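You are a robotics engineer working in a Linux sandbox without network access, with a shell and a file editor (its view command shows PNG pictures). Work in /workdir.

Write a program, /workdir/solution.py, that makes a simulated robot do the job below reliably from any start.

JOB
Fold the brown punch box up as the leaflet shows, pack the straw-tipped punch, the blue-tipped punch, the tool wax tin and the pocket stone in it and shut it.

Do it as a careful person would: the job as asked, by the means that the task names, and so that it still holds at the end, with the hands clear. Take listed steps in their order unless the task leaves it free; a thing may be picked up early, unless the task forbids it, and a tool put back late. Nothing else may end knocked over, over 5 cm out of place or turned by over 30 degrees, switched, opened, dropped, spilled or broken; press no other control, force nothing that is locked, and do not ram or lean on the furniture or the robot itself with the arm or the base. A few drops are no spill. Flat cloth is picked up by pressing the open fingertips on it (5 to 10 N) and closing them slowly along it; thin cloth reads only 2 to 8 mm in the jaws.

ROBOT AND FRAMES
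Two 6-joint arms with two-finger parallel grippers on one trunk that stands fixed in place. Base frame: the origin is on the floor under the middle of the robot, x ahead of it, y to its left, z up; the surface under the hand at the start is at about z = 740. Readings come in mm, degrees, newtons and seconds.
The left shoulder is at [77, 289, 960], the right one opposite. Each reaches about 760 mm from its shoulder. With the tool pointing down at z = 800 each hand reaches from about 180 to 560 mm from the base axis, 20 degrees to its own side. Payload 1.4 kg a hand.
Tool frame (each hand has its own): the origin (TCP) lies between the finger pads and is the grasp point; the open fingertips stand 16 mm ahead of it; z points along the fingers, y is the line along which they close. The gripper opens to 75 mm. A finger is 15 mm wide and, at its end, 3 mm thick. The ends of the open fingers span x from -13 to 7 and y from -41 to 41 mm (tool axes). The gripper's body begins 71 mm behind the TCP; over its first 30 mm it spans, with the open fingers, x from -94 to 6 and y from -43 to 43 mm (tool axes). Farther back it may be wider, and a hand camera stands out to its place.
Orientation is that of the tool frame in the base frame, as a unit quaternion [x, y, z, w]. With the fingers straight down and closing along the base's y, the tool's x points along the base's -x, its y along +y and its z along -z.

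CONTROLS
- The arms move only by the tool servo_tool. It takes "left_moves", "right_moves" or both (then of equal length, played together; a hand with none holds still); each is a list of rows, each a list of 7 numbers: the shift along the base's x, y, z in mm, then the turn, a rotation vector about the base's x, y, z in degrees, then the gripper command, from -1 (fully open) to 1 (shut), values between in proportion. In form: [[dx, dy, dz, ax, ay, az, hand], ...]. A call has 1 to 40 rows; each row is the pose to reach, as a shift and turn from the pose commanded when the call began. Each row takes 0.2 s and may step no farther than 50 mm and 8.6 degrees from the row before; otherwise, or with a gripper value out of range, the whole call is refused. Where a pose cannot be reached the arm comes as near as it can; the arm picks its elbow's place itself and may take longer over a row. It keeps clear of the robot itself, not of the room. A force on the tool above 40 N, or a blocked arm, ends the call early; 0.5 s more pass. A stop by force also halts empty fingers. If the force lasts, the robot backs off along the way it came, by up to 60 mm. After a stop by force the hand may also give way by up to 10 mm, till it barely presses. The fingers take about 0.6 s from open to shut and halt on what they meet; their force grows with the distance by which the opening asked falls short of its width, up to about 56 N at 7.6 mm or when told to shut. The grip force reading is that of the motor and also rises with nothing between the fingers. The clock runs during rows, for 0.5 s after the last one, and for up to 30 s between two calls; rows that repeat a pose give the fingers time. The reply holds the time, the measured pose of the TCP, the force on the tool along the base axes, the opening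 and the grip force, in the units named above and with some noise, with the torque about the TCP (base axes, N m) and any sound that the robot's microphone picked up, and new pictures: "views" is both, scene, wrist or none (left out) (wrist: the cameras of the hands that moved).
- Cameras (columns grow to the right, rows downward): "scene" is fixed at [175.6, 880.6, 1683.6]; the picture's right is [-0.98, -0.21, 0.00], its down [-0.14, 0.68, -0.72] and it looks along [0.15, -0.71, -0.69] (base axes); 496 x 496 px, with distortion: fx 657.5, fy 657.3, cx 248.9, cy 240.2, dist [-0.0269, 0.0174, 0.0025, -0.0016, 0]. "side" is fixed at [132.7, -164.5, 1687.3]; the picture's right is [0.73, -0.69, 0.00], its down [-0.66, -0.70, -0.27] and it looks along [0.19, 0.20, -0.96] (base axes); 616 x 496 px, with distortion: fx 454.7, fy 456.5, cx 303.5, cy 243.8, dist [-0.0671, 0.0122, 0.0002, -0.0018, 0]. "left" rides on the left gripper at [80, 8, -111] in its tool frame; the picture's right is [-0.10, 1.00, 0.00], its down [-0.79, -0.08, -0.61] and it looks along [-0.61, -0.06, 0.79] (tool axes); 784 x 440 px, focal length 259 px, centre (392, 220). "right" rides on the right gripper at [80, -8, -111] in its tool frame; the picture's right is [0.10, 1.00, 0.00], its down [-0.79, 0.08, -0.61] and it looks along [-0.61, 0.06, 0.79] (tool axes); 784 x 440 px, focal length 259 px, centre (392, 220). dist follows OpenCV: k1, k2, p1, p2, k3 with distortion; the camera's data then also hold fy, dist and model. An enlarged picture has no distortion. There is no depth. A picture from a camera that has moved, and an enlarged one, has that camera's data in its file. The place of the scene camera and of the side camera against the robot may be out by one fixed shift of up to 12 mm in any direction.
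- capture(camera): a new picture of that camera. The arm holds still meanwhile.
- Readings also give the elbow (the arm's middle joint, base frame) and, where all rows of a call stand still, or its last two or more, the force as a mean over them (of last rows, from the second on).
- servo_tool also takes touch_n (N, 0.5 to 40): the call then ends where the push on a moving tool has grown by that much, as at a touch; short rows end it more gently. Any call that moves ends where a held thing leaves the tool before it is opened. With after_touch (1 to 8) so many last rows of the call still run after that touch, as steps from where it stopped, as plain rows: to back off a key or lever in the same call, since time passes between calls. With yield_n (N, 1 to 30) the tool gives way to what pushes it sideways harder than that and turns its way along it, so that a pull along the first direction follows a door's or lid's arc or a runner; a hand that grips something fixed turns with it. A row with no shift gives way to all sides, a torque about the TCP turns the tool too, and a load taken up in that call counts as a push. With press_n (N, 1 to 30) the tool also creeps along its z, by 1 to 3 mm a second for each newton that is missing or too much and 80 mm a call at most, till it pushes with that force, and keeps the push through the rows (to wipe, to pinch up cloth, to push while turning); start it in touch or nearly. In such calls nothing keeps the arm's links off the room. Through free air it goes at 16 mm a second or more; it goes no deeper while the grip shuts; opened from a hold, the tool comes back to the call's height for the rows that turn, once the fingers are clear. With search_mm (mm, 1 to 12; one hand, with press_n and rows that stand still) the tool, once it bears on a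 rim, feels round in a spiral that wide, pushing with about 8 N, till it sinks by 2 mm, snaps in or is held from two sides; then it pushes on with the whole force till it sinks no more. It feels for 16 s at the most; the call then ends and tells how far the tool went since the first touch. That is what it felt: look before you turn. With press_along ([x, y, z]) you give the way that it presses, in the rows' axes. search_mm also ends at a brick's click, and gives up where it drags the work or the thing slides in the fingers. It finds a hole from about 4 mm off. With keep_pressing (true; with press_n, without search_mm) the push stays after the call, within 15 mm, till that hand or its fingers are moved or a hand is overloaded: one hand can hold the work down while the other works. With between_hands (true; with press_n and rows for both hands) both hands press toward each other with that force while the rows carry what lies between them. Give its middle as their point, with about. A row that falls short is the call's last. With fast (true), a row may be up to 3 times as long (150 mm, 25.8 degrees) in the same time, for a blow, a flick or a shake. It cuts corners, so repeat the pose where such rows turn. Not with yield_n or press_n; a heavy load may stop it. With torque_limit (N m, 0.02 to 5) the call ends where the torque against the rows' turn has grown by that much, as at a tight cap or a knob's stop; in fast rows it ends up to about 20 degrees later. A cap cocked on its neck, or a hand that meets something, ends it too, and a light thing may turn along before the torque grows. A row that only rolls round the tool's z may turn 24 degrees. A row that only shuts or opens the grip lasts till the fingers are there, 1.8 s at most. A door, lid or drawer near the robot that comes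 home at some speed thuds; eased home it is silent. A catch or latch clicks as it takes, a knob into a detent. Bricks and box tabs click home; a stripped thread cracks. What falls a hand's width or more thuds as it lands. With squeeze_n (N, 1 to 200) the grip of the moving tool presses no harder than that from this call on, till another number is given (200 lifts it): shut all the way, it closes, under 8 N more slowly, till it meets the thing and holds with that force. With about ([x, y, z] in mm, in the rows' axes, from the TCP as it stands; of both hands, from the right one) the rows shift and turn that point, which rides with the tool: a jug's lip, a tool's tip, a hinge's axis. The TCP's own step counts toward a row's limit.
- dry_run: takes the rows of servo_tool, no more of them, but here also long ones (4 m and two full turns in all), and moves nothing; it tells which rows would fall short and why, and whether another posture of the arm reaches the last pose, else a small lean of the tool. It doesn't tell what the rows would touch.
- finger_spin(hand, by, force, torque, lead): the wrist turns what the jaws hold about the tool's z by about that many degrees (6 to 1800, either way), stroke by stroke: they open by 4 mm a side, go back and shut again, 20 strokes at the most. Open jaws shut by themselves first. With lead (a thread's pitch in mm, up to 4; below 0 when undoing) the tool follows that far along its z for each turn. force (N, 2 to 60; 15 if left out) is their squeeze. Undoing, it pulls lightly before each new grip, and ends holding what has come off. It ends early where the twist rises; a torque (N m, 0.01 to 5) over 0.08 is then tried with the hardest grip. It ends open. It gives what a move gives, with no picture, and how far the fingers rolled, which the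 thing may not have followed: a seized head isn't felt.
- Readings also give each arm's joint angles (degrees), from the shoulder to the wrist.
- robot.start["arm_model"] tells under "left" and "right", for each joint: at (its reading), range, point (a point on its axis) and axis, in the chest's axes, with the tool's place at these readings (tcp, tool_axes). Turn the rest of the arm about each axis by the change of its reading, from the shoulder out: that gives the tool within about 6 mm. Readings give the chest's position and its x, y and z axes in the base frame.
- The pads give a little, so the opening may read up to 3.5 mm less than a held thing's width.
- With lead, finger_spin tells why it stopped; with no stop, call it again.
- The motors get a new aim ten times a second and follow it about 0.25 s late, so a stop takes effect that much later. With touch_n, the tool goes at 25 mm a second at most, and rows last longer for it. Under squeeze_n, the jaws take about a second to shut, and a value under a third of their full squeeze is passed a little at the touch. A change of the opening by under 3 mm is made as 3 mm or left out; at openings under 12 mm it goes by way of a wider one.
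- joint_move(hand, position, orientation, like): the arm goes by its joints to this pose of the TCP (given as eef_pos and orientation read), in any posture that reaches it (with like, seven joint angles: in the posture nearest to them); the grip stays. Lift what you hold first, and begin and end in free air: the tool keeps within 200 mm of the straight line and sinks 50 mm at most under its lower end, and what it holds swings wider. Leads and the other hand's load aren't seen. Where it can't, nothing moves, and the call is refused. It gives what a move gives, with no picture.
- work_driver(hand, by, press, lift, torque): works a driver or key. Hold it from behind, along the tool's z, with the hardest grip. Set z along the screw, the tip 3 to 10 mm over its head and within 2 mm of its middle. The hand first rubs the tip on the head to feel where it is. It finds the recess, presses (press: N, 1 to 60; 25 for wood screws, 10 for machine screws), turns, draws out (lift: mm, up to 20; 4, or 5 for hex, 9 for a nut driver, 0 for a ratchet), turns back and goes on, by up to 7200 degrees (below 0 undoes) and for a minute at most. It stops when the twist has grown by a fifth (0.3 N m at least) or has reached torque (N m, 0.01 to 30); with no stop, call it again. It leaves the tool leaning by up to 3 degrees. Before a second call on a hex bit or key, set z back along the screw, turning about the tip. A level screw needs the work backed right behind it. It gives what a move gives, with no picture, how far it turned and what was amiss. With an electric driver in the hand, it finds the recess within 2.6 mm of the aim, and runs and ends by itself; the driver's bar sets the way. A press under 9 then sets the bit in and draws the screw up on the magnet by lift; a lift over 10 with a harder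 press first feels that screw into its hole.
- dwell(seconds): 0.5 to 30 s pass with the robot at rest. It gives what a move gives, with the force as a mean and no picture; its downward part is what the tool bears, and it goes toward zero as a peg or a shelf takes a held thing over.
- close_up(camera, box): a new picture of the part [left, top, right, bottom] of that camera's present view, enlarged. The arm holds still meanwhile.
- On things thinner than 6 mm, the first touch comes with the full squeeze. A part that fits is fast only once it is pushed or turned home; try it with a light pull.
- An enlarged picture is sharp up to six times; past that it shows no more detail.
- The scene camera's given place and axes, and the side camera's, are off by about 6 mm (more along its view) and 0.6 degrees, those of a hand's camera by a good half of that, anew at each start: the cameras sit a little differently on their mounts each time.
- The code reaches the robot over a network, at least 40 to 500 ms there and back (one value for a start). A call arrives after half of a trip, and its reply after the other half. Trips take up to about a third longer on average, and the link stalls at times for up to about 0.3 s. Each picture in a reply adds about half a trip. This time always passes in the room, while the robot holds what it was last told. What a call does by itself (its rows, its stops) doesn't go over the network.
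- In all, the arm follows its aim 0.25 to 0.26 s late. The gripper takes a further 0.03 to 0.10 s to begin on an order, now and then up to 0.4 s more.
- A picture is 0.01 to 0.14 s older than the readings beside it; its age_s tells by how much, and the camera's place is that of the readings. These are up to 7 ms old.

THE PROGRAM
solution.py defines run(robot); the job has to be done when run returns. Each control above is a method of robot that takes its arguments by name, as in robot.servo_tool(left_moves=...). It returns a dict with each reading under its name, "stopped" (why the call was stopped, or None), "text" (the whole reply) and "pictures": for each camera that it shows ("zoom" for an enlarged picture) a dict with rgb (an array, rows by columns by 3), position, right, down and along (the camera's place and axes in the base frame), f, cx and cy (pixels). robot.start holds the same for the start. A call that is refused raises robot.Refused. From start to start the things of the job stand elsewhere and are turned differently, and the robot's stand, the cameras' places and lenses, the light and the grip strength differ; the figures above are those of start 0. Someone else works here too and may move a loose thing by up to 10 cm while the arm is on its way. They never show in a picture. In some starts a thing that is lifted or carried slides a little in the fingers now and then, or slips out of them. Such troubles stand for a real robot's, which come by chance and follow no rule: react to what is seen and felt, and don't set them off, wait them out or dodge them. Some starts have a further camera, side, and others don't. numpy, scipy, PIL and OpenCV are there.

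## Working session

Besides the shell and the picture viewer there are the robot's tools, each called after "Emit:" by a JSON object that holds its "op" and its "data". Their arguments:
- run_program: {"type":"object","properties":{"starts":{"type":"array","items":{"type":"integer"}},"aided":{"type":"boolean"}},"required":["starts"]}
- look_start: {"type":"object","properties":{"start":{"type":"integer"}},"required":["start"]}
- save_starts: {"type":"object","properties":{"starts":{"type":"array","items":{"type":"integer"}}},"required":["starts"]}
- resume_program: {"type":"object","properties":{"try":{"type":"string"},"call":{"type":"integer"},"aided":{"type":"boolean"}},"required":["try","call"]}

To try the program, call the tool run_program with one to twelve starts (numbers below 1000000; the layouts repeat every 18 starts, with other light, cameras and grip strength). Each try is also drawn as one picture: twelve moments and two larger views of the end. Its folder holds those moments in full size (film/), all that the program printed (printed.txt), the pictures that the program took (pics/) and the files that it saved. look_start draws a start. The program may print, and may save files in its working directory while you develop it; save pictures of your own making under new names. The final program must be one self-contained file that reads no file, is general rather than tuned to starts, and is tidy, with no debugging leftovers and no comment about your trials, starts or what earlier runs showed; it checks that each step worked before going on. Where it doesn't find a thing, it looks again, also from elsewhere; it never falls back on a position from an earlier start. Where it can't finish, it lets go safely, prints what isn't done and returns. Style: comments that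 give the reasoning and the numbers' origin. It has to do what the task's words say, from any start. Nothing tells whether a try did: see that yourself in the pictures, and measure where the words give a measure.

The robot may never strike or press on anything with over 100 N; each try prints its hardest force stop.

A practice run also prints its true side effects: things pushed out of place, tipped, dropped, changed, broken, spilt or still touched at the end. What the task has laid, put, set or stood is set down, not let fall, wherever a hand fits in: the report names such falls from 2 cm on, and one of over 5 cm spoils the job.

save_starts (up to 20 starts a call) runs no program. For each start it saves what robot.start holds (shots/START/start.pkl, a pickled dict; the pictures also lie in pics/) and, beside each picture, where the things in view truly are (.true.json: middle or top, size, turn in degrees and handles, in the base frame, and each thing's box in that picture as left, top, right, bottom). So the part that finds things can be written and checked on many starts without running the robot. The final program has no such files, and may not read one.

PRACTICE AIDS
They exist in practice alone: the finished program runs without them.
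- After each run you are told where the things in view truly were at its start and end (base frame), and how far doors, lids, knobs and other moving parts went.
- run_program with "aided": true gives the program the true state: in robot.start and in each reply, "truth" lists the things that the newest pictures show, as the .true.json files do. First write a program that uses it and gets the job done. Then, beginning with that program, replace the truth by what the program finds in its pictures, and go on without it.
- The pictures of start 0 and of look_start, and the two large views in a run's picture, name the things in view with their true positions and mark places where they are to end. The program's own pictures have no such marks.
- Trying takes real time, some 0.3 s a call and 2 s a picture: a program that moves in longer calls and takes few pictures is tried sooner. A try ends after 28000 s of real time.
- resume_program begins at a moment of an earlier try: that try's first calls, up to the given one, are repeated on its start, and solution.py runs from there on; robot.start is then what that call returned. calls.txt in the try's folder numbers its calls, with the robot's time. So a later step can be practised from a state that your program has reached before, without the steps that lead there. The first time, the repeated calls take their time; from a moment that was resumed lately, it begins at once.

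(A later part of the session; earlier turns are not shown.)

```bash
cd /workdir; cat src/i_fold.py src/j_job.py
```

```text
from h_carry import *
# ----------------------------------------------------------------------------------------------
# Folding. A crease is elastic for 15 degrees, and past that keeps about 0.6 of its bend, so a
# panel that is to stand square by itself is bent to about 160 degrees.
# ----------------------------------------------------------------------------------------------
class Folder(Carrier):
    def hold_front(self):
        self.pinch("right", lambda: self.box.spot(-60.6, 0, 20), attitude(self.box.yaw - 90), 34)

    def hold_side(self):
        axes = attitude(self.box.yaw, 90 - self.angle("right side"), self.box.crease("right side")[1])
        self.pinch("right", lambda: self.box.point("right side", 0, -100), axes, squeeze=25)

    def move_box(self, place):
        """Slides the box to a place, by whatever it offers to hold at this stage."""
        def shift(attempt):
            if self.angle("right side") < 20:
                return self.drag()
            self.stand_by("left")
            if self.locked:
                self.hold_front()
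            else:
                self.hold_side()
            self.slide("right", *[stop for stop in TRAY_ROUTE if self.box.yaw + 10 < stop[2] < place[2] - 10 and not self.locked], place)
            self.let_go("right")

        # A half raised side offers no hold, so that side is finished where the box lies.
        if not 20 <= self.angle("right side") < 70:
            self.persist("moving the box", shift, lambda: self.is_at(place), tries=10)

    def pry(self, hand, name):
        """A flat panel leaves no gap for a finger. One fingertip pushes 12 N against its cut edge
        and lifts it by friction past the elastic range, which leaves it some 6 mm off the table."""
        arm, holder, length, push, lift = self.arms[hand], self.arms[OTHER[hand]], 44.5, 12, 5.5
        crease, out = self.box.crease(name)
        self.over(hand, at_height(crease + out * (length + 12), 30), facing(out))
        self.glance(hand)
        crease, hold = at_height(self.box.crease(name)[0], 0), holder.aim.force
        self.rig.move({hand: [Aim(crease + out * (length + 10) + UP), Aim(crease + out * (length + 10), force=-2 * UP),
                              Aim(crease + out * (length + 3)), Aim(force=-2 * UP - push * out)],
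                       holder.hand: [Aim(), Aim(), Aim(), Aim(force=hold + 0.6 * push * out)]}, pace=8)
        start = arm.tip

        def aim(angle, force):
            return Aim(crease + 3 * out + length * arc(out, angle), force=force * arc(out, angle + 90) - push * arc(out, angle))

        self.expect(name, 9, 0, 30)
        self.rig.go(hand, aim(0, 0), aim(4, 0.5 * lift), aim(10, 0.9 * lift), pace=2)
        last = None
        for _ in range(14):
            reach, height = length - (start - arm.tip) @ out, arm.tip[2] - start[2] - 1
            angle = heading((reach, height))
            if angle > 26 or np.hypot(reach, height) < length - 15:
                break
            # The lift is trimmed so that the edge rises 3 degrees a step.
            lift += 0 if last is None else np.clip(0.22 * (3 - angle + last), -0.5, 0.6)
            last = angle
            self.rig.go(hand, aim(angle + 4, lift), pace=1.5)
        self.rig.call("dwell", seconds=2)
        self.rig.move({hand: [Aim(at_height(crease + out * (length + 20), arm.tip[2] + 3), force=ZERO)],
                       holder.hand: [Aim(force=hold)]}, pace=12)

    def scoop(self, hand, name, radius, lift):
        """With the fingertip under a panel's edge, raises the panel to 38 degrees."""
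        crease, out = self.box.crease(name)
        self.rig.go(hand, *[Aim(at_height(crease, 0) + radius * arc(out, angle),
                                force=share * lift * arc(out, angle + 90) - inward * arc(out, angle))
                            for angle, inward, share in ((12, 2.5, 0.7), (25, 2, 1), (38, 1, 1))], pace=max(4, radius / 10))

    def raise_side(self, side, attempt):
        """The box's left side is on the robot's left here, so the hand of that name works it."""
        name, hand, holder = side + " side", side, OTHER[side]
        arm, radius, top = self.arms[hand], 35, 159 + 3 * attempt
        self.move_box(FOR_SIDES)
        self.pin(holder, 0, -12 * OWN_SIDE[side][1], 35, 18)
        if self.angle(name) < 5:
            self.pry(hand, name)
        crease, out = self.box.crease(name)

        def aim(angle, gap, force):
            lean = np.interp(angle, [40, 90, 150], [52, 35, 15])
            return Aim(crease + radius * arc(out, angle) + gap * arc(out, angle - 90), facing(out, lean),
                       force=force * arc(out, angle + 90))

        foot, first = at_height(crease, 2.5), max(55, self.angle(name))
        self.rig.travel({hand: Aim(foot + 66 * out + 22 * UP, facing(out, 52), 0)}, 30 if self.unsure else self.clearance)
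        if self.angle(name) < 35:
            # A fingertip that catches only the very edge would slip off later, but it widens the gap.
            for _ in range(2):
                self.rig.go(hand, Aim(foot + 56 * out, force=ZERO), Aim(foot + 36.5 * out, force=-1.5 * out), pace=6)
                well_under = (arm.tip - foot) @ out < 40.5
                self.scoop(hand, name, 36.5, 5)
                if well_under:
                    break
            self.expect(name, 42, 0, 60)
            self.glance(hand)
            if self.angle(name) < 20:
                raise Trouble("the finger did not get under the side")
        self.expect(name, 94, 10, 115)
        # Past the upright the ears catch on the flat walls and are bent backward.
        for end in ("front", "back"):
            self.expect(f"{side} {end} ear", -39, -65, 5)
        force = 4.5
        for angle in [*np.arange(first, top, 15), *[top] * 6]:
            gap = np.interp(angle, [100, 150], [4, 1.5])
            self.rig.go(hand, aim(angle, gap, force), pace=6)
            reached = wrap(heading(((arm.tip - crease) @ out, (arm.tip - crease)[2])) - 90) + 90 + np.degrees(gap / radius)
            if reached > top - 1.5:
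                break
            force = np.clip(force + 0.3 * radius * np.radians(angle - reached), 2.7, 16)
        self.rig.call("dwell", seconds=3)
        self.rig.go(hand, *[aim(angle, 4, 0) for angle in np.arange(top - 5, 55, -12)], pace=10)
        self.rig.go(hand, Aim(at_height(crease + 50 * out, 90)))
        self.unpin(holder)

    def push_ear(self, hand, name, top, force):
        """A fingertip on the ear's outside leads it round the corner."""
        out = self.box.crease(PANELS[name][0])[1]
        along = self.box.rear * PANELS[name][2][0]
        sense = np.sign(np.cross(along, -out)[2])
        # The hand starts leaning off the box; on the far side less outward, to stay within reach.
        toward = unit(along + out * (0.62 if out[0] > 0 else 1))

        def aim(angle, gap, push=0, up=0):
            corner = self.box.spot(PANELS[name][1][0], np.sign(PANELS[name][1][1]) * 76.5)
            yaw, azimuth = self.along_panel(hand, corner, heading(along), sense * 90)
            normal = arc(along, angle + 90, -out)
            tip = corner + 37 * arc(along, angle, -out) - gap * normal + (np.interp(angle, [30, 70], [14, 27]) + up) * UP
            yaw = np.clip(yaw + sense * angle, azimuth - 98, azimuth + 98)
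            return Aim(tip, attitude(yaw, np.interp(angle, [60, 110], [22, 3]), toward), 0, push * normal)

        first = self.angle(name) - 10
        self.rig.travel({hand: aim(first, 16, up=50)}, self.clearance)
        self.glance(hand)
        self.rig.go(hand, aim(first, 16), pace=15)
        self.expect(PANELS[name][0], 88, 70, 100)
        self.expect(name, 0.58 * top, 0, 115)
        self.rig.go(hand, *[aim(angle, 4, force) for angle in np.linspace(first, top, 16)], pace=8)
        self.rig.call("dwell", seconds=2)
        self.rig.go(hand, *[aim(angle, 8) for angle in np.linspace(top, 70, 6)], aim(70, 8, up=60), pace=10)

    def fold_ears(self, end, attempt):
        """One hand folds the two ears of an end while the other holds the far end down."""
        hand, u, top, force = ("left", -80, 160, 2.0) if end == "back" else ("right", 80, 145, 1.6)
        self.move_box(FOR_FRONT)
        self.pin(OTHER[hand], u, 0, 25, 14)
        for name in self.open_ears(end):
            self.push_ear(hand, name, top + 5 * attempt, force + 0.4 * attempt)
        self.unpin(OTHER[hand])

    def open_ears(self, end):
        """The front wall pushes its ears home as it rises; the back ones must leave room for the wings."""
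        return [name for name in (f"right {end} ear", f"left {end} ear") if self.angle(name) < (83 if end == "back" else 70)]

    def sides_square(self):
        return self.squared and min(self.angle("left side"), self.angle("right side")) > 84

    def square_sides(self, attempt):
        """Folding the ears eases the sides outward, which lifts the ears into the wall top's way."""
        self.move_box(FOR_FRONT)
        self.pin("left", 8, 0, 28, 16, 14)
        for name in ("left side", "right side"):
            crease, out = self.box.crease(name)
            place = crease - 20 * self.box.rear
            # The finger's straight edge or its flat meets the card; the camera keeps off the left wrist.
            axes = attitude(0 if out[0] > 0 else -53, 15, unit(0.7 * out - self.box.rear))
            outside = place + (24 + WALL * max(0, np.cos(np.radians(self.angle(name))))) * out
            self.over("right", at_height(outside, 70), axes)
            self.expect(name, 90, 30, 105)
            self.rig.go("right", Aim(at_height(outside, 30)), pace=12)
            self.rig.go("right", Aim(at_height(place + 6 * out, 30)), Aim(force=-(3.3 + attempt) * out), pace=6, hold=3)
            self.rig.go("right", Aim(at_height(place + 25 * out, 30), force=ZERO), Aim(at_height(place + 25 * out, 80)), pace=15)
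        self.squared = True
        self.unpin("left")

    def get_under_front(self):
        """The left hand tips the box up by its near side, so the right finger can slip under."""
        rear, lean = self.box.rear, 52
        self.over("right", self.box.spot(-185, 0, 25), facing(-rear, lean))
        out = self.box.crease("left side")[1]
        axes = attitude(wrap(self.box.yaw, 360) - 180, 90 - self.angle("left side"), out)
        self.pinch("left", lambda: self.box.point("left side", -10, 100), axes, squeeze=40)
        grip, pivot, tilt = self.arms["left"].aim, self.box.spot(264, 0), turn(np.cross(UP, rear) * 4)
        self.rig.go("left", Aim(pivot + tilt @ (grip.tip - pivot), tilt @ grip.axes), pace=8, hold=2)
        self.rig.go("right", Aim(self.box.spot(-172, 0, 5)), Aim(self.box.spot(-146, 0, 5)), pace=8)
        self.rig.go("left", Aim(grip.tip + 3 * UP, grip.axes), pace=8)
        self.let_go("left")

    @property
    def curl(self):
        """The two creases of the wall top lie too close together to be told apart in a picture."""
        return self.angle("wall top") + self.angle("inner wall")

    def roll_front(self):
        """One finger raises the front wall by the inner wall's outside and leads that over the top,
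        while the other finger comes down behind."""
        out, wall, curl = -self.box.rear, self.angle("front wall"), self.curl

        def lead(wall, top, inner, lean, opening, force, gap=3, inward=0):
            # A curl left by an earlier attempt shortens the lever.
            box = self.box.bent({"front wall": wall, "wall top": max(top, curl + 5), "inner wall": inner})
            tip = box.point("inner wall", -145, 0, -gap) + arc(out, -lean) * (opening / 2 + 1.5 * (opening > 0))
            force = force and max(force, 2.4 + curl / 35)
            return Aim(tip, facing(out, lean), opening, force * box.inward("inner wall") - inward * out)

        if wall < 20 and curl < 20:
            self.get_under_front()
            self.expect("front wall", 5, 0, 30)
            self.pin("left", 12, 0, 32, 16, 14)
            self.scoop("right", "front wall", 82, 2.6)
        else:
            self.pin("left", 12, 0, 32, 16, 14)
            start = lead(wall, 0, 0, 48, 0, 0, gap=22)
            self.over("right", start.tip, start.axes)
            self.rig.go("right", *[lead(angle, 6, 6, 48, 0, 2.6) for angle in np.linspace(wall, 45, 3)], pace=6)
        self.expect_sprung_front()
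        self.rig.go("right", lead(45, 6, 6, 48, 0, 2.6), lead(55, 6, 6, 42, 21, 2.6), lead(65, 6, 6, 38, 42, 2.6),
                    lead(90, 6, 6, 35, 42, 3), pace=6)
        self.rig.go("right", lead(90, 25, 12, 32, 42, 4), lead(90, 50, 12, 28, 42, 4, inward=1),
                    lead(90, 78, 12, 22, 42, 4, gap=2, inward=2), pace=6, hold=3)

    def expect_sprung_front(self):
        """Where the front's creases spring back to if the tabs have not taken."""
        for name, angle in (("front wall", 52), ("wall top", 56), ("inner wall", 57)):
            self.expect(name, angle, 0, angle + 10)

    def lock_front(self, attempt):
        """Leaflet steps 4 and 5. With a finger on each side of the rolled wall, the jaws close it."""
        self.move_box(FOR_FRONT)
        rig, out = self.rig, -self.box.rear

        def astride(u, height, lean, opening, down, inward):
            tip = self.box.spot(u, 0, height) - arc(out, -lean) * opening / 2
            return Aim(tip, facing(out, lean), opening, -down * UP - inward * out)

        if self.curl < 75:
            self.roll_front()
        else:
            # An earlier attempt has sprung half open again; the outer finger pushes it upright.
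            self.pin("left", 12, 0, 32, 16, 14)
            self.expect_sprung_front()
            start = astride(-105, 30, 35, 42, 0, 0)
            self.over("right", start.tip + 20 * UP, start.axes, 42)
            rig.go("right", start, astride(-87, 30, 35, 42, 0, 1), astride(-76, 34, 28, 42, 1, 4), astride(-65.5, 36, 20, 42, 3, 5), pace=5)
        for height, lean, opening, down in ((32, 12, 39, 7), (28, 4, 36, 9), (24, 0, 36, 9)):
            rig.go("right", astride(-65.5, height, lean, opening, down, 3), pace=4, hold=3)
        rig.jaws("right", 36)
        self.held.add("right")
        rig.go("right", Aim(self.box.spot(-53.5, 0, 18), opening=24, force=-2 * UP - 2 * out),
               Aim(self.box.spot(-60.6, 0, 18), opening=0, force=-2 * UP), pace=3, hold=5)
        if not 5 < self.arms["right"].opening < 18:
            raise Trouble("the jaws did not close the doubled wall")
        self.click_tabs()
        self.unpin("left")

    def click_tabs(self):
        """The full squeeze has brought the tabs over their slots. The jaws now ease off and stroke
        down the doubled wall: the table bears the outer wall, so friction drags the inner one home."""
        rig, arm = self.rig, self.arms["right"]
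        for squeeze in (12, 8, 16, 11):
            rig.jaws("right", 0, squeeze, rows=8)
            rig.go("right", Aim(force=-14 * UP), Aim(self.box.spot(-60.6, 0, 12), force=-(squeeze + 10) * UP), pace=1, hold=5)
            rig.go("right", Aim(arm.tip, force=ZERO), hold=2)
            if self.locked:
                break
            rig.jaws("right", 22)
            rig.go("right", Aim(self.box.spot(-60.6, 0, 18)), pace=5, hold=2)
            rig.jaws("right", 0, rows=6)
        self.let_go("right")

    def raise_back(self, attempt):
        """The right hand tips the box so that the left finger can slip under the lid. The finger
        then walks in toward the back wall as both rise."""
        rig = self.rig
        self.hold_front()
        self.slide("right", FOR_BACK)
        rig.go("right", Aim(force=-12 * UP))
        rear, grip = self.box.rear, self.arms["right"].aim
        self.over("left", self.box.spot(290, 0, 35), facing(rear, 55))
        self.glance("left")

        def aim(wall, lid, u, force, gap=3.5, lean=55):
            box, name = self.box.bent({"back wall": wall, "lid": lid}), "lid" if u > 109 else "back wall"
            return Aim(box.point(name, u, 0, -gap), facing(rear, lean), 0, force * box.inward(name))

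        self.expect("back wall", 42, 0, 70)
        self.expect("lid", 7, 0, 30)
        pivot, tilt = self.box.spot(-65, 0), turn(np.cross(rear, UP) * 11)
        rig.go("right", Aim(force=ZERO), Aim(pivot + tilt @ (grip.tip - pivot) + 12 * UP, tilt @ grip.axes), pace=10, hold=3)
        rig.go("left", Aim(self.box.spot(279, 0, 8)), Aim(self.box.spot(242, 0, 8)), aim(10, 2, 243, 0), pace=10)
        rig.go("right", Aim(grip.tip, grip.axes), Aim(force=-12 * UP), pace=10)
        rig.go("left", aim(25, 6, 240, 0.8), aim(40, 12, 235, 1), aim(55, 22, 220, 1.3), aim(70, 22, 180, 2),
               aim(80, 20, 140, 3), aim(88, 16, 112, 5), aim(90, 16, 100, 7.5), pace=11, hold=4)
        rig.go("left", aim(90, 16, 100, 0, 20, 60), aim(90, 0, 105, 0, 130, 62), pace=12)
        rig.go("left", Aim(self.arms["left"].aim.tip + 30 * rear + 150 * UP, facing(rear, 30)))
        self.let_go("right")

    def fold_wing(self, side, attempt):
        """The left hand takes the wing from the lid's end and rolls it over its crease."""
        name, sign, top = side + " wing", OWN_SIDE[side][1], 168 + 3 * attempt
        self.hold_front()
        self.slide("right", FOR_WING[side])
        self.rig.go("right", Aim(force=-12 * UP))

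        def aim(angle, back=0):
            # The fingers slant 18 degrees off the crease, which keeps the gripper clear of the lid.
            box = self.box.bent({name: angle})
            R = box.frame(name)[0]
            along, outward = R[:, 0], R[:, 1] * sign
            x, z = arc(-outward, 18, along), -arc(along, 18, outward)
            return Aim(box.point(name, 192, sign * 99) - back * z, np.c_[x, np.cross(z, x), z])

        first = self.angle(name)
        self.pinch("left", lambda: aim(first).tip, aim(first).axes, 40, 200)
        self.expect(name, 86, 0, 110)
        self.rig.go("left", *map(aim, np.linspace(first, top, 19)), pace=8, hold=4)
        self.rig.go("left", *map(aim, np.linspace(top, 92, 7)), pace=8, hold=2)
        self.let_go("left", 22)
        self.let_go("right")

    def fold_flap(self, attempt):
        """The right hand takes the flap from above and turns it over toward the box."""
        self.move_box(FOR_FLAP)
        self.stand_by("left", 180)
        rear, slope = self.box.rear, self.angle("back wall") + self.angle("lid")

        def aim(angle):
            return Aim(self.box.crease("flap")[0] + 13 * arc(rear, angle), facing(rear, 90 - angle))

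        self.pinch("right", lambda: self.box.point("flap", 241, 0) + 6 * rear, facing(rear, -3), 50, 30)
        self.expect("back wall", 35, 20, 60)
        self.expect("flap", 56, 0, 90)
        top = slope + 108 + 8 * attempt
        self.rig.go("right", *map(aim, np.linspace(93, top, 9)), pace=8, hold=4)
        self.rig.go("right", *map(aim, np.linspace(top, slope + 60, 5)), pace=8)
        self.let_go("right", 30)

    def fold(self):
        for side in ("right", "left"):
            self.persist(f"raising the {side} side", partial(self.raise_side, side), lambda: self.angle(side + " side") > 85, 6)
        for end in ("back", "front"):
            self.persist(f"folding the {end} ears", partial(self.fold_ears, end), lambda: not self.open_ears(end))
        self.persist("squaring the sides", self.square_sides, self.sides_square)
        self.persist("locking the front wall", self.lock_front, lambda: self.locked)
        self.persist("raising the back wall", self.raise_back, lambda: self.angle("back wall") > 30)
        for side in HANDS:
            self.persist(f"folding the {side} wing", partial(self.fold_wing, side), lambda: self.angle(side + " wing") > 78)
        self.persist("folding the flap", self.fold_flap, lambda: self.angle("flap") > 45)


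from i_fold import *
# ----------------------------------------------------------------------------------------------
# Packing and shutting.
# ----------------------------------------------------------------------------------------------
class Job(Folder):
    def in_box(self, thing):
        u, v, _ = ((thing.footprint() - self.box.centre) @ turn(UP * self.box.yaw)).T
        return -62 < u.min() and u.max() < 68 and abs(v).max() < 80

    def pack_thing(self, thing, attempt):
        self.move_box(FOR_PACKING)
        if attempt:
            self.find(thing)
        if self.in_box(thing):
            thing.packed = True
            return
        u, v, _ = (thing.centre - self.box.centre) @ turn(UP * self.box.yaw)
        hand = "left" if v > 0 else "right"
        self.stand_by(OTHER[hand])
        # The gripper's rail passes wide of the raised lid, and the hand goes up only just before the wall.
        wide = np.sign(v) * max(abs(v), 215)
        middle, via = self.box.spot(0, 0), [self.box.spot(u, wide), self.box.spot(60, np.sign(v) * 215)] * int(u > 60)
        outside = at_height([thing.centre, *via][-1], 0) - middle
        via.append(middle + unit(outside) * min(165, np.linalg.norm(outside)))
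        self.carry(thing, hand, [(self.box.spot(*thing.berth, CARD), self.box.yaw + 90)], via, WALL)
        thing.packed = self.sight(thing, [self.rig.view(hand)], CARD) and self.in_box(thing)

    def pack(self):
        for thing in self.things:
            self.persist(f"packing the {thing.name}", partial(self.pack_thing, thing), lambda: thing.packed, 6)

    def tuck_lid(self):
        """The left finger brings the lid over; the right one bends the flap back until its edge
        clears the front wall, and the lid goes down with flap and wings inside."""
        self.over("right", self.box.spot(-100, 0, 50), facing(-self.box.rear, 55))
        self.glance("right")
        rig, box, rear = self.rig, self.box, self.box.rear

        def on_lid(wall, lid, u, lean, force, forward=0, gap=3.5):
            bent = box.bent({"back wall": wall, "lid": lid})
            return Aim(bent.point("lid", u, 0, -gap), facing(rear, lean), 0, force * bent.inward("lid") - forward * rear)

        def on_flap(lid, flap, force, gap=3.5):
            bent = box.bent({"back wall": 90, "lid": lid, "flap": flap})
            return Aim(bent.point("flap", 257, 0, -gap), facing(-rear, np.interp(flap, [56, 104], [40, 55])), 0,
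                       force * bent.inward("flap"))

        wall, lid, flap = (self.angle(name) for name in ("back wall", "lid", "flap"))
        rig.go("right", Aim(box.spot(-85, 0, 12)), Aim(box.spot(-72, 0, 12)), pace=15)
        self.over("left", on_lid(wall, lid, 235, 62, 0, gap=75).tip + 30 * rear, facing(rear, 62))
        rig.go("left", on_lid(wall, lid, 215, 62, 0, gap=25), pace=15)
        self.expect("back wall", 88, 20, 95)
        self.expect("lid", 90, 0, 100)
        self.expect("flap", 85, 30, 100)
        rig.go("left", on_lid(wall, lid, 215, 62, 0), on_lid(60, 13, 205, 58, 1.2), on_lid(80, 25, 190, 52, 1.8),
               on_lid(88, 40, 180, 48, 2.5), on_lid(90, 52, 175, 42, 3), on_lid(90, 62, 175, 38, 3.3), pace=8, hold=3)
        ready = on_flap(59, flap, 0, gap=20)
        rig.go("right", Aim(box.spot(-110, 0, 60)), Aim(ready.tip - 30 * rear, ready.axes), ready, pace=15)
        rig.settle("right")
        rig.go("right", on_flap(59, flap, 1), pace=5)
        for flap, lid, push, press in ((70, 61, 3, 3), (85, 62, 4, 3), (100, 63, 5, 3), (115, 64, 5.5, 3),
                                       (116, 70, 5.5, 3.5), (112, 77, 5.5, 4), (105, 80, 5, 5)):
            # The left finger takes up the right one's push, which would open the back wall.
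            tuck = on_flap(lid, flap, push)
            rig.move({"right": [tuck], "left": [on_lid(90, lid, 175, 38, press, max(0, tuck.force @ rear - 2))]}, pace=5)
        rig.move({"right": [Aim(box.spot(-54, 0, 49), force=2 * rear)], "left": [on_lid(90, 85, 175, 38, 7, 1)]}, pace=5, hold=2)
        tip = self.arms["right"].tip
        rig.move({"right": [Aim(tip - 3 * rear, force=ZERO), Aim(tip - 30 * rear + 12 * UP)],
                  "left": [on_lid(90, 80, 175, 38, 6, 2)]}, pace=6, hold=2)
        rig.go("left", on_lid(90, 90, 175, 35, 5, 2), pace=5, hold=3)
        rig.go("left", Aim(force=ZERO), Aim(self.arms["left"].aim.tip + 60 * UP + 30 * rear), pace=8)

    @property
    def lid_slope(self):
        """180 is level. A shut lid, sunk between the walls, measures 174 to 178 in the pictures."""
        return self.angle("back wall") + self.angle("lid")

    def shut_lid(self, attempt):
        self.move_box(FOR_FRONT)
        if self.lid_slope < 165:
            return self.tuck_lid()
        # This low, the flap is already inside, and a push on the lid is all that is missing.
        above = self.box.spot(-30, 0, 95)
        self.over("left", above, facing(self.box.rear, 30))
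        self.expect("lid", 90, 70, 100)
        self.rig.go("left", Aim(at_height(above, WALL)), Aim(force=-8 * UP), pace=8, hold=3)
        self.rig.go("left", Aim(force=ZERO), Aim(above), pace=10)

    def do(self):
        self.survey(self.calibrate())
        self.clear_bench()
        self.look()
        self.fold()
        self.pack()
        self.persist("shutting the lid", self.shut_lid, lambda: self.lid_slope > 172)


def run(robot):
    job = Job(robot)
    try:
        job.do()
        print("The box is folded, packed and shut.")
    except (Unfinished, Trouble) as failure:
        job.free_hands()
        print(f"Not done: {failure}.")
```

```bash
cd /workdir; cat src/h_carry.py; cat dev/wrap.py dev/inject.py dev/show.py dev/snap.sh dev/build.py
```

```text
from g_bench import *
# ----------------------------------------------------------------------------------------------
# Carrying the things, and dragging the flat blank.
# ----------------------------------------------------------------------------------------------
# Corners of the hand camera, the gripper's rail and its motor, in the tool frame.
HAND_CORNERS = np.array([(x, y, z) for x, width, z in ((100, 25, -105), (100, 25, -135), (6, 43, -71), (-99, 43, -56),
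                                                       (-75, 30, -170), (-15, 30, -170)) for y in (-width, width)])
CHEST_FRONT = 182          # the robot's chest overhangs the table up to x = 170
GRIP_HEIGHT = 3            # fingertips over the surface when they hold a thing
TABLE_GRID = np.dstack([*np.mgrid[150:720:5, -520:460:5], np.zeros((114, 196))])
# Where the hands come down flat beside the box (x from, to; y from, to): at both sides, and at
# the front and the lid.
HAND_LANES = [(305, 445, -280, 280), (360, 497, -370, 315)]
# Pairs of opposite points (u, v) on the flat blank's cut edges: at its sides, and at its ends.
CLAMPS = np.array([((u, 120), (u, -120)) for u in (0, -40, 40, -75, 75)] + [((264, v), (-159, v)) for v in (0, -20, 20, -40, 40)])


def cells(points):
    return np.round((points[..., :2] - TABLE_GRID[0, 0, :2]) / 5).astype(np.int32)


def widened(mask, margin):
    return cv2.dilate(mask.astype(np.uint8), disc(round(margin / 5))) > 0


def covered(outlines, margin):
    """The cells of the table grid within `margin` of these outlines."""
    mask = np.zeros(TABLE_GRID.shape[:2], np.uint8)
    for outline in outlines:
        cv2.fillPoly(mask, [cells(outline)[:, ::-1].copy()], 1)
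    return widened(mask, margin)


def touches(mask, points):
    row, column = np.moveaxis(np.clip(cells(points), 0, np.array(mask.shape) - 1), -1, 0)
    return mask[row, column].any(-1)


class Carrier(Bench):
    def sight(self, thing, views, floor=0.0):
        """Updates the thing's place from the view that shows it best, if any does."""
        merit, centre, yaw = max((spot_thing(view, thing, floor) for view in views), key=lambda found: found[0])
        if merit > 0:
            thing.centre, thing.yaw = centre, yaw
        return merit > 0

    def find(self, thing):
        for views in self.outlooks():
            if self.sight(thing, views) or self.sight(thing, [self.rig.view(name) for name in self.rig.fixed_cameras]):
                return
        raise Unfinished(f"the {thing.name} cannot be found")

    def survey(self, views):
        """Places the things, and notes where the pictures show something else than table."""
        for thing in self.things:
            if not self.sight(thing, views):
                self.find(thing)
        wood = [lookup(colour_map(view, "wood"), view.project(TABLE_GRID), np.nan) for view in views]
        bare = np.nansum(wood, 0) > np.maximum(1.5, 0.3 * np.isfinite(wood).sum(0))
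        self.off_table = ~(bare | covered([thing.footprint() for thing in self.things], 20))

    def drag_route(self):
        """Places of the blank on its way to FOR_SIDES, at most 75 degrees apart. A lid that points
        at the robot is swung round by the left, where it has to go later anyway."""
        start = np.r_[self.box.centre[:2], wrap(self.box.yaw - 75) + 75]
        stops = [start] + [stop for stop in ((410, -50, 117), (352, -50, 57)) if stop[2] < start[2] - 15] + [FOR_SIDES]
        legs = [np.linspace(a, b, int(abs(b[2] - a[2]) / 75) + 2)[1:] for a, b in zip(stops, stops[1:])]
        return np.vstack([start, *legs])

    def in_use(self):
        """The cells that the box or a low hand will pass over."""
        route = np.vstack([self.drag_route(), TRAY_ROUTE])
        outlines = [outline for a, b in zip(route, route[1:]) for place in np.linspace(a, b, 6)
                    for outline in Box().placed(*place).outlines()]
        outlines += [Box().placed(*place).outlines()[0] for place in (FOR_BACK, *FOR_WING.values(), FOR_FLAP, FOR_PACKING)]
        lanes = [np.array([(x0, y0), (x0, y1), (x1, y1), (x1, y0)]) for x0, x1, y0, y1 in HAND_LANES]
        return covered(outlines, 15) | covered(lanes, 0)

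    def parking_places(self, thing, hand):
        """Free places (centre, yaw) out of the way, near by and within easy reach."""
        taken = widened(self.in_use(), 5) | covered([other.footprint() for other in self.things if other is not thing], 25)
        places = []
        for margin, yaw in product((20, 10), (0,) if thing.round else (0, 90)):
            barred = taken | widened(self.off_table, margin)
            centres = TABLE_GRID[(TABLE_GRID[..., 0] > 270) & (TABLE_GRID @ OWN_SIDE[hand] > 100) & ~barred]
            centres = centres[~touches(barred, centres[:, None] + thing.outline() @ turn(UP * yaw).T)]
            if len(centres):
                stretch = np.linalg.norm((centres - self.arms[hand].real.points[0])[:, :2], axis=1)
                cost = np.linalg.norm(centres - thing.centre, axis=1) + 5 * np.maximum(0, abs(stretch - 365) - 90) - 15 * margin
                places.append((cost.min(), centres[cost.argmin()], None if thing.round else yaw))
        return [place[1:] for place in sorted(places, key=lambda place: place[0])]

    def strain(self, hand, tip, axes):
        """By how many degrees the arm has to lean the hand off `axes` to get there; infinite where
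        it cannot, or where the hand would meet the chest."""
        arm = self.arms[hand]
        seed = arm.rough_posture(tip, heading(axes[:, 1]) - 90)
        q = arm.posture(tip, axes, seed) if abs(seed[5]) < 108 else None
        if q is None:
            return np.inf
        tcp, R = arm.real.at(q)[:2]
        corners = tcp + HAND_CORNERS @ R.T
        if corners[:, 0].min() < CHEST_FRONT or corners[:, 2].min() < 22:
            return np.inf
        return np.linalg.norm(turn_of(R @ axes.T))

    def choose_grasp(self, thing, hand, places):
        """The hand's axes at the thing and at the place to put it, and that place. The hand may
        pitch about its closing line; leaning any other way sets one finger down before the other."""
        others = covered([other.footprint() for other in self.things if other is not thing and not other.packed], 0)
        best, tip = (np.inf,), at_height(thing.centre, GRIP_HEIGHT)
        for yaw in range(0, 360, 30) if thing.round else (thing.yaw, thing.yaw + 180):
            fingers = tip + np.array([(x, y * (thing.width / 2 + 14), 0) for x in (-8, 15) for y in (-1, 1)]) @ turn(UP * yaw).T
            for lean, toward in [(pitch, bearing(yaw)) for pitch in (0, -12, 12, -24, 24, -35)] + [(15, X), (28, X)]:
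                axes = attitude(yaw, lean, toward)
                cost = 0.3 * abs(lean) + 2 * np.degrees(abs(axes[2, 1])) + 30 * touches(others, fingers)
                cost += 2 * self.strain(hand, tip, axes) if cost < best[0] else np.inf
                for rank, (centre, lie) in enumerate(places):
                    for end_yaw in (yaw,) if lie is None else (lie, lie + 180):
                        end = turn(UP * (end_yaw - yaw)) @ axes
                        if cost < best[0]:
                            total = cost + 3 * rank + 0.03 * abs(wrap(end_yaw - yaw)) + self.strain(hand, centre + GRIP_HEIGHT * UP, end)
                            best = min(best, (total, axes, end, centre), key=lambda option: option[0])
        if best[0] == np.inf:
            raise Trouble(f"the {hand} hand has no way to take the {thing.name}")
        return best[1:]

    def pick(self, thing, hand, places):
        """Grips the thing, and returns the hand's axes for putting it down, and where. It looks
        twice on the way down, and begins again if the thing has been moved."""
        def stays():
            centre, yaw = thing.centre, thing.yaw
            if not self.sight(thing, [self.rig.view(hand)]):
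                raise Trouble(f"the {thing.name} is not where it was")
            return np.linalg.norm(thing.centre - centre) < 15 and abs(wrap(thing.yaw - yaw, 180)) < 10

        for _ in range(4):
            axes, end, place = self.choose_grasp(thing, hand, places)
            self.over(hand, at_height(thing.centre, 70), axes, FULL_OPENING)
            yaw = thing.yaw
            if stays():
                centre, axes = thing.centre, turn(UP * wrap(thing.yaw - yaw, 180)) @ axes
                self.rig.go(hand, Aim(at_height(centre, 28), axes, thing.width + 24), pace=20)
                self.rig.settle(hand)
                if stays():
                    self.rig.go(hand, Aim(at_height((centre + thing.centre) / 2, GRIP_HEIGHT)), pace=12)
                    self.held.add(hand)
                    self.rig.jaws(hand, 0, 30, rows=6)
                    return end, place
        raise Trouble(f"the {thing.name} does not stay where it is seen")

    def holds(self, thing, hand):
        """The pads give, so a held thing reads about 1.5 mm thinner than it is."""
        return abs(self.arms[hand].opening - thing.width + 1.5) < 5

    def set_down(self, thing, hand, place):
        self.rig.go(hand, Aim(place + 12 * UP), pace=15)
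        self.rig.go(hand, Aim(place + (GRIP_HEIGHT - 1) * UP), pace=6, hold=2)
        self.let_go(hand, thing.width + 9)
        thing.centre = place + thing.height / 2 * UP

    def carry(self, thing, hand, places, via=(), wall=0):
        """Carries the thing by way of the points `via`, and from the last one on over a `wall`.
        It goes as low as what it crosses allows, so that one that slips hardly falls."""
        def bring(*path, pace=25):
            self.rig.go(hand, *path, pace=pace)
            if not self.holds(thing, hand):
                raise Trouble(f"the {thing.name} is not between the fingers")
            thing.centre = at_height(arm.tip, thing.height / 2)
            passed.extend(path)

        arm, passed = self.arms[hand], []
        axes, place = self.pick(thing, hand, places)
        stops, first_axes = np.array([thing.centre, *(via or [place])]), arm.aim.axes
        swept = covered([stops[i:i + 2] for i in range(len(stops) - 1)], thing.length / 2 + 10)
        stops[:, 2] = 52 if (swept & self.off_table).any() else 30
        height = max(stops[0, 2], wall + 16)
        if np.linalg.norm(thing.centre - place) < 140:
            stops[:, 2] = height
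        path = [Aim(stop, first_axes) for stop in stops[:-1]]
        if np.linalg.norm(turn_of(axes @ first_axes.T)) > 110:
            middle = stops[-2:].mean(0)
            path.append(Aim(middle, attitude(arm.azimuth(middle))))
        try:
            bring(path[0], pace=15)
            bring(*path[1:], Aim(stops[-1], axes))
            bring(Aim(at_height(stops[-1], height), axes), Aim(at_height(place, height), axes))
            self.rig.settle(hand)
            if wall:
                self.glance(hand)
        except Trouble:
            # What is still held goes back the way it came.
            if self.holds(thing, hand):
                self.rig.go(hand, *passed[::-1], path[0], pace=25)
                self.set_down(thing, hand, at_height(stops[0], 0))
            raise
        thing.yaw += heading(axes[:, 1]) - heading(first_axes[:, 1])
        self.set_down(thing, hand, place)

    def clear_bench(self):
        """Sets aside whatever lies where the box or a hand has to go."""
        parked = []
        for _ in range(4 * len(self.things)):
            used = self.in_use()
            in_the_way = [thing for thing in self.things if thing not in parked and touches(used, thing.footprint())]
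            if not in_the_way:
                return
            # The farthest first, since it may lie where a nearer one is to go.
            thing = max(in_the_way, key=lambda t: t.centre[0])
            hand = "left" if thing.centre[1] > 0 else "right"
            try:
                self.stand_by(OTHER[hand])
                self.carry(thing, hand, self.parking_places(thing, hand))
                place = thing.centre
                if not self.sight(thing, [self.rig.view(hand)]):
                    self.find(thing)
                parked += [thing] * int(np.linalg.norm(thing.centre - place) < 15)
            except Trouble as trouble:
                print(f"clearing the bench: {trouble}; trying again")
                self.free_hands()
                self.find(thing)
        raise Unfinished("clearing the bench")

    def clamp_aims(self, clamp, leg, place, gap=3, z=0, press=3.5, squeeze=4):
        """Each fingertip `gap` outside its edge of the blank, when that is at `place` on this leg."""
        box, halfway, aims = self.box.placed(*place), self.box.placed(*np.mean(leg, 0)), {}
        for hand, point, across in zip(HANDS, clamp, clamp - clamp[::-1]):
            out = bearing(box.yaw + heading(across))
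            yaw, azimuth = self.along_panel(hand, halfway.spot(*point), halfway.yaw + heading(across) - 90)
            yaw = np.clip(yaw + box.yaw - halfway.yaw, azimuth - 90, azimuth + 90)
            aims[hand] = Aim(box.spot(*point, z) + gap * out, attitude(yaw), 0, -press * UP - squeeze * out)
        return aims

    def choose_clamp(self):
        """The edges to hold, and how far along the route they will do. Upright hands work best
        from x = 290 to 510, and with the left one well to the left."""
        start, goal = self.drag_route()[:2]
        options = []
        for clamp, share in product([*CLAMPS, *CLAMPS[:, ::-1]], (1, 0.6, 0.3)):
            leg, faults = (start, start + (goal - start) * share), [50 * (1 - share)]
            for aims in (self.clamp_aims(clamp, leg, place) for place in leg):
                faults += [100 - (aims["left"].tip - aims["right"].tip)[1], *(abs(aim.tip[0] - 400) - 110 for aim in aims.values())]
                faults += [2 * self.strain(hand, aim.tip, aim.axes) for hand, aim in aims.items()]
            options.append((np.linalg.norm(np.maximum(faults, 0)), clamp, leg[1]))
        return min(options, key=lambda option: option[0])[1:]

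    def drag(self):
        """Two fingertips on the table clamp the flat blank by opposite edges and slide it one leg
        of its way. Pressing on top would not do: card grips the table about as well as a finger."""
        def through(*stages):
            aims = [self.clamp_aims(clamp, (start, goal), *stage) for stage in stages]
            self.rig.move({hand: [both[hand] for both in aims] for hand in HANDS}, pace=9, hold=2)

        clamp, goal = self.choose_clamp()
        start = self.drag_route()[0]
        self.rig.travel(self.clamp_aims(clamp, (start, goal), start, 11, 45, 0, 0), self.clearance)
        self.glance("right")
        start, asked = self.drag_route()[0], goal
        through((start, 11, 10, 0, 0), (start, 11, 0, 0, 0), (start, 11, 0, 3.5, 0))
        through((start, 3, 0, 3.5, 0), (start, 3, 0, 3.5, 2), *[(place,) for place in np.linspace(start, goal, 6)])
        # The table's friction holds the fingertips back, so they aim past the goal by what is
        # missing, but not so far that they would wedge.
        most = vec(20, 20, 8)
        for _ in range(4):
            left, right = (arm.tip for arm in self.arms.values())
            yaw = heading(left - right) - heading(clamp[0] - clamp[1])
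            self.box = Box((left + right) / 2 - turn(UP * yaw) @ vec(*clamp.mean(0)), yaw)
            if self.is_at(goal, 0.5):
                break
            asked = np.clip(asked + 0.7 * wrap(goal - self.box.place), goal - most, goal + most)
            through((asked,))
        self.rig.move({hand: [Aim(arm.tip + 2 * UP, force=ZERO), Aim(arm.tip + 30 * UP)] for hand, arm in self.arms.items()}, pace=10)
"""Development harness: logs against the truth, saves views, and pickles the job for resuming."""
import sys,os,pickle,glob,time,traceback; sys.path[:0]=[os.path.dirname(os.path.abspath(__file__))] if os.path.exists(os.path.dirname(os.path.abspath(__file__))+'/j_job.py') else ['/workdir/src']
import j_job,g_bench,d_rig,h_carry
from j_job import *
np.set_printoptions(suppress=True,linewidth=200,precision=1)
ALIAS={'lid flap':'flap','left lid wing':'left wing','right lid wing':'right wing'}
class D: truth=Box(); things={}; n=0; log=[]; cheat=True; aided=False; seen=set(); tilt=0; job=None; verbose=True; fresh=set(); trace=False; forces=False; prev=None
def short(n): return ''.join(w[0] for w in n.split())
def read(r):
    if r.get('truth'): D.fresh=set()
    for t in r.get('truth') or []:
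        D.aided=True; n=t['name'].replace('brown punch box','').strip(); n=ALIAS.get(n,n)
        if n=='': D.truth=Box(np.array(t['centre'],float),wrap(t['yaw']+90),D.truth.angles); D.tilt=t['tilt']; D.fresh.add('base')
        elif n in NAMES: D.truth.angles[n]=t['now']; D.fresh.add(n)
        elif 'centre' in t: D.things[n]=t
def desc(b): return ' '.join(f'{short(n)}={a:.0f}' for n,a in b.angles.items() if abs(a)>.6)
_call=Rig.call
class Spy:
    def __init__(s,r): s.r=r; s.start=r.start; s.Refused=r.Refused
    def __getattr__(s,name):
        def f(**k):
            r=getattr(s.r,name)(**k); D.n+=1; read(r); D.last=r
            if 'left_eef_pos' in r: D.servo=r
            ex=[l for l in r['text'].split('\n') if l and not l.startswith(('left_','right_','chest','time','stop')) and 'joints allow' not in l and 'picture' not in l and '.png' not in l and l!='taken' and 'times;' not in l]
            if name=='joint_move': print('  JM',D.n,k['hand'])
            if ex or r.get('stopped'): print('  !!',D.n,name,str(ex)[:260],r.get('stopped'))
            if D.forces and name=='servo_tool':
                fr=sys._getframe(1)
                while fr.f_code.co_filename.endswith('d_rig.py'): fr=fr.f_back
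                print('    f',D.n,fr.f_code.co_name,fr.f_lineno,len(k.get('right_moves') or k.get('left_moves')),np.array(r['left_wrist_force']),np.array(r['right_wrist_force']),'o',r['right_opening'],'g',r['right_gripper_force'],np.array(r['right_eef_pos']),(r['stopped'] or '')[:20])
            if D.trace and name=='servo_tool':
                read(s.r.capture(camera=D.trace if isinstance(D.trace,str) else 'side')); D.n+=1
                fr=sys._getframe(1); 
                while fr.f_code.co_filename.endswith('d_rig.py'): fr=fr.f_back
                now=dict(D.truth.angles); pl=D.truth.place; pv=D.prev or ({k:0 for k in now},pl*0); ch=' '.join(f'{short(k)}={a:.0f}' for k,a in now.items() if abs(a-pv[0][k])>1.5)
                if ch or abs(wrap(pl-pv[1])).max()>1.5: print('    ~',D.n,fr.f_code.co_name,fr.f_lineno,pl if abs(wrap(pl-pv[1])).max()>1.5 else '',ch); D.prev=(now,pl)
            return r
        return f
def key(r): return np.array([r['time_s'],r['left_eef_pos'][0],r['right_eef_pos'][0]])
def mark(job,tag):
    job.rig.call('dwell',seconds=.5); rb=job.rig.robot; job.rig.robot=None
    pickle.dump((job,D.truth,D.things,D.n),open('/workdir/dev/state2/%.1f_%.1f_%.1f.pkl'%tuple(key(D.last)),'wb')); job.rig.robot=rb; print('MARK',tag,'call',D.n,'t',D.last['time_s'])
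def begin(robot):
    robot=Spy(robot)
    if robot.start['time_s']>0:
        f=min(glob.glob('/workdir/dev/state2/*.pkl'),key=lambda f:abs(np.array(os.path.basename(f)[:-4].split('_'),float)-key(robot.start)).sum())
        job,D.truth,D.things,D.n=pickle.load(open(f,'rb')); job.rig.robot=robot; D.aided='truth' in robot.start
        job.rig.fixed_cameras=[n for n in job.rig.table_colours if n not in HANDS]
        for a in job.arms.values(): a.asked=getattr(a,'asked',a.aim.opening); a.trim=getattr(a,'trim',np.zeros(6)); a.listed_joints=robot.start[a.hand+'_joint angles']
        if abs(np.array(os.path.basename(f)[:-4].split('_'),float)-key(robot.start)).sum()>.5:
            print('NO EXACT STATE',f)
            for a in job.arms.values(): a.read(robot.start); a.sliding*=0; a.anchor()
            job.rig.call('capture',camera='scene'); job.rig.call('capture',camera='right'); job.box=Box(D.truth.centre-job.off,D.truth.yaw,D.truth.angles); job.unsure={}
    else: job=Job(robot); read(robot.start)
    D.job=job; return job
_anchor=Arm.anchor
def anchor(a):
    _anchor(a)
    if abs(a.trim).max()>2.2: print('  trim',D.n,a.hand,a.trim,a.joints)
Arm.anchor=anchor
import i_fold
_scoop=i_fold.Folder.scoop
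def scoop(self,hand,name,radius,lift):
    c,out=self.box.crease(name); t=self.arms[hand].tip-c; _scoop(self,hand,name,radius,lift); u=self.arms[hand].tip-c
    print('  scoop',D.n,name,f'{t@out:.1f} {t[2]:.1f} -> r {np.hypot(u@out,u[2]):.1f}')
i_fold.Folder.scoop=scoop
def tips(job,tag=''):
    print('   ',D.n,tag,' | '.join(f"{h[0]} {a.tip} lag {a.aim.tip-a.tip} o {a.opening}" for h,a in job.arms.items()))
def T(job,tag='',h='right'):
    job.rig.call('capture',camera=h); print('    T',D.n,tag,D.truth.place,desc(D.truth))
def zoom(job,cam='side',half=130,P=None):
    if not hasattr(job,'cams'): return
    v=job.cams[cam]; P=job.box.centre+20*UP if P is None else P; c=v.project(P); h=half*v.focal[0]/np.linalg.norm(P-v.place); H,W=v.shape; hx=h*W/H; c=np.clip(c,[hx,h],[W-hx,H-h])
    job.rig.call('close_up',camera=cam,box=[int(c[0]-hx),int(c[1]-h),int(c[0]+hx),int(c[1]+h)]); print('    Z',D.n,desc(D.truth))
_measure=Bench.measure
def measure(self,views,reach=0):
    before,unsure=self.box,dict(self.unsure); raw=[(v.rgb,v.place.copy(),v.axes.copy(),v.table) for v in views]; t0=time.process_time()
    ok=_measure(self,views,reach); n,sh=agreement(views,self.box); who=sys._getframe(2).f_code.co_name+'/'+sys._getframe(1).f_code.co_name
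    s=f'  {D.n} {who} {"ok" if ok else "FAIL"} n{n} {sh:.2f}'+(' R' if reach else '')
    if D.aided:
        tr=D.truth; err={k:self.box.angles[k]-tr.angles[k] for k in NAMES[1:]}; d=wrap(self.box.place-tr.place)
        s+=f' d{d} '+' '.join(f'{short(k)}={tr.angles[k]:.0f}{err[k]:+.0f}' for k in err if k in unsure or abs(err[k])>4)
        with open('views.pkl','ab') as f: pickle.dump((D.n,raw,before,unsure,Box(tr.centre,tr.yaw,tr.angles),who),f)
        if D.cheat and (not ok or abs(d).max()>15): self.box=Box(tr.centre-getattr(self,'off',ZERO),tr.yaw,tr.angles); self.unsure={}; ok=True; s+=' CHEAT POSE'
        elif D.cheat:
            bad={k:tr.angles[k] for k in err if abs(err[k])>8}
            if bad: self.box=self.box.bent(bad); s+=' CHEAT'
    else:
        s+=f' {self.box.place} '+' '.join(f'{short(k)}={self.box.angles[k]:.0f}' for k in unsure)
        with open('views.pkl','ab') as f: pickle.dump((D.n,raw,before,unsure,self.box,who),f)
    print(s); return ok
Bench.measure=measure
_persist=Bench.persist
def persist(self,what,act,done,tries=4):
    def act2(attempt): mark(self,f'{what} #{attempt}'); act(attempt)
    return _persist(self,what,act2,done,tries)
Bench.persist=persist
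_cal=Bench.calibrate
def calibrate(self):
    self.cams={}
    for n,p in self.rig.robot.start['pictures'].items():
        v=View(p); v.shape=v.rgb.shape[:2]; v.rgb=v.red=v.warm=v.light=v.shade=v.clear=None; self.cams[n]=v
    V=_cal(self); print('CAL',len(V),self.box.place,wrap(self.box.place-D.truth.place),*(a.errors[:6] for a in self.arms.values()))
    self.off=D.truth.centre-self.box.centre; return V
Bench.calibrate=calibrate
_carry=Carrier.carry
def carry(self,thing,hand,places,*a):
    t=D.things.get(thing.name); print('  carry',D.n,thing.name,hand,thing.centre,f'{thing.yaw:.0f}',t and (t['centre'],t['yaw']),'->',places[:1]); return _carry(self,thing,hand,places,*a)
Carrier.carry=carry
_sight=Carrier.sight
def sight(self,thing,views,floor=0.0):
    with open('sights.pkl','ab') as f: pickle.dump((D.n,[(v.rgb,v.place.copy(),v.axes.copy(),v.table) for v in views[:3]],thing.name,floor,D.things.get(thing.name)),f)
    sc=max(spot_thing(v,thing,floor)[0] for v in views[:3]); ok=_sight(self,thing,views,floor); t=D.things.get(thing.name)
    if len(views)<4: print('  sight',D.n,sys._getframe(1).f_code.co_name,thing.name[:6],ok,f'{sc:.2f}',(thing.centre+self.off+TABLE_TOP-t['centre'])[:2] if t and ok else thing.centre)
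    return ok
Carrier.sight=sight
def main(robot,fn):
    out=sys.stdout; sys.stdout=open('log.txt','w',buffering=1); t0=time.time()
    job=begin(robot)
    try: fn(job); res='FINISHED'
    except Exception as e: res='FAILED '+repr(e)[:100]; traceback.print_exc(file=sys.stdout)
    print(res); print('END',D.n,D.truth.place,desc(D.truth),'cpu',round(time.process_time()),'real',round(time.time()-t0))
    sys.stdout.close(); sys.stdout=out; print(res,D.n)

def F(job,tag='',h='right'):
    job.rig.call('capture',camera=h); a=D.truth.angles; arm=job.arms[h]; loc=(arm.tip+job.off*[1,1,0]-D.truth.centre*[1,1,0])@turn(UP*D.truth.yaw)
    print(f"    F {D.n} {tag}: fw {a['front wall']:.1f} wt {a['wall top']:.1f} iw {a['inner wall']:.1f} sum {a['wall top']+a['inner wall']:.1f} box",D.truth.place,'tilt',D.tilt,'tip',loc,'o',arm.opening,'gf',D.servo[h+'_gripper_force'],'F',np.array(D.servo[h+'_wrist_force']),'clicks',job.rig.clicks)
"""Fault injection for practice."""
from wrap import *
_go=Rig.go
PLAN=[]   # (thing prefix, bring number 1..3, fraction)
class S: k=0; thing=None
_c=Carrier.carry
def carry(self,thing,*a): S.k=0; S.thing=thing; return _c(self,thing,*a)
Carrier.carry=carry
def go(self,hand,*path,**o):
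    if sys._getframe(1).f_code.co_name=='bring':
        S.k+=1
        if PLAN and S.thing.name.startswith(PLAN[0][0]) and PLAN[0][1]==S.k:
            fr=PLAN.pop(0)[2]; a=self.arms[hand]
            if len(path)>1: _go(self,hand,*path[:-1],**o)
            b=path[-1].after(a.aim); _go(self,hand,Aim(a.aim.tip+(b.tip-a.aim.tip)*fr,turn(turn_of(b.axes@a.aim.axes.T)*fr)@a.aim.axes),**o)
            self.jaws(hand,a.opening+10); self.jaws(hand,0,30); self.call('capture',camera=hand); t=D.things[S.thing.name]
            print('  DROPPED',D.n,S.thing.name,((np.array(t['centre'])-D.truth.centre)@turn(UP*D.truth.yaw))[:2],t['centre'][2],wrap(t['yaw']-D.truth.yaw,180),t.get('tilt'))
            path=path[-1:]
    return _go(self,hand,*path,**o)
Rig.go=go
def shove(job,dx,dy,dyaw):
    """moves the box without telling the program"""
    old=job.box; job.move_box(old.place+vec(dx,dy,dyaw)); job.box=job.box.placed(*old.place); print('  SHOVED',D.n,D.truth.place)
def finish(job): job.pack(); job.persist("shutting the lid", job.shut_lid, lambda: job.lid_slope>172)
_pp=Bench.free_hands
def fh(self): C.n=0; _pp(self)
Bench.free_hands=fh
CUTS=[]  # (function name, nth move within it): raise Trouble after that move
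_move=Rig.move
class C: n=0
def move(self,paths,pace=30,hold=1):
    _move(self,paths,pace,hold)
    fr=sys._getframe(1)
    while fr.f_code.co_filename.endswith(('d_rig.py','inject.py')): fr=fr.f_back
    if CUTS and fr.f_code.co_name==CUTS[0][0]:
        C.n+=1
        if C.n==CUTS[0][1]: C.n=0; raise Trouble(f'CUT {CUTS.pop(0)}')
Rig.move=move
import sys,pickle; sys.path[:0]=['/workdir/src']
from j_job import *
from PIL import Image
def load(f):
    out=[]
    with open(f,'rb') as h:
        while True:
            try: out.append(pickle.load(h))
            except EOFError: return out
run=sys.argv[1]; ns=[int(a) for a in sys.argv[2:]]
V=load(f'/workdir/runs/{run}/views.pkl'); S=load(f'/workdir/runs/{run}/sights.pkl')
ims=[]
for n in ns:
    for v in V+S:
        if v[0]==n:
            ims+=[r[0] for r in v[1] if r[0].shape[1]==784]; break
while len(ims)%2: ims.append(ims[0]*0)
Image.fromarray(np.vstack([np.hstack(ims[i:i+2]) for i in range(0,len(ims),2)]).astype(np.uint8)).save('/tmp/show.png')
#!/bin/bash
# freezes src + harness, and writes a stub that runs the whole job; $1 = extra python line
d=/workdir/dev/snaps/$(date +%H%M%S); mkdir -p $d; cp /workdir/src/*.py /workdir/dev/wrap.py $d
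cat > /workdir/solution.py <<F
import sys; sys.path[:0]=['$d']
from wrap import *
$1
def run(robot): main(robot, ${2:-lambda job: job.do()})
F
import glob,re,sys
parts=[]
for f in sorted(glob.glob('/workdir/src/[a-j]_*.py')):
    s=re.sub(r'^from [a-j]_\w+ import \*\n','',open(f).read(),flags=re.M)
    parts.append(s.strip('\n'))
out=sys.argv[1] if len(sys.argv)>1 else '/workdir/solution.py'
open(out,'w').write('\n\n\n'.join(parts)+'\n'); print(out,sum(p.count('\n')+3 for p in parts),'lines')
```

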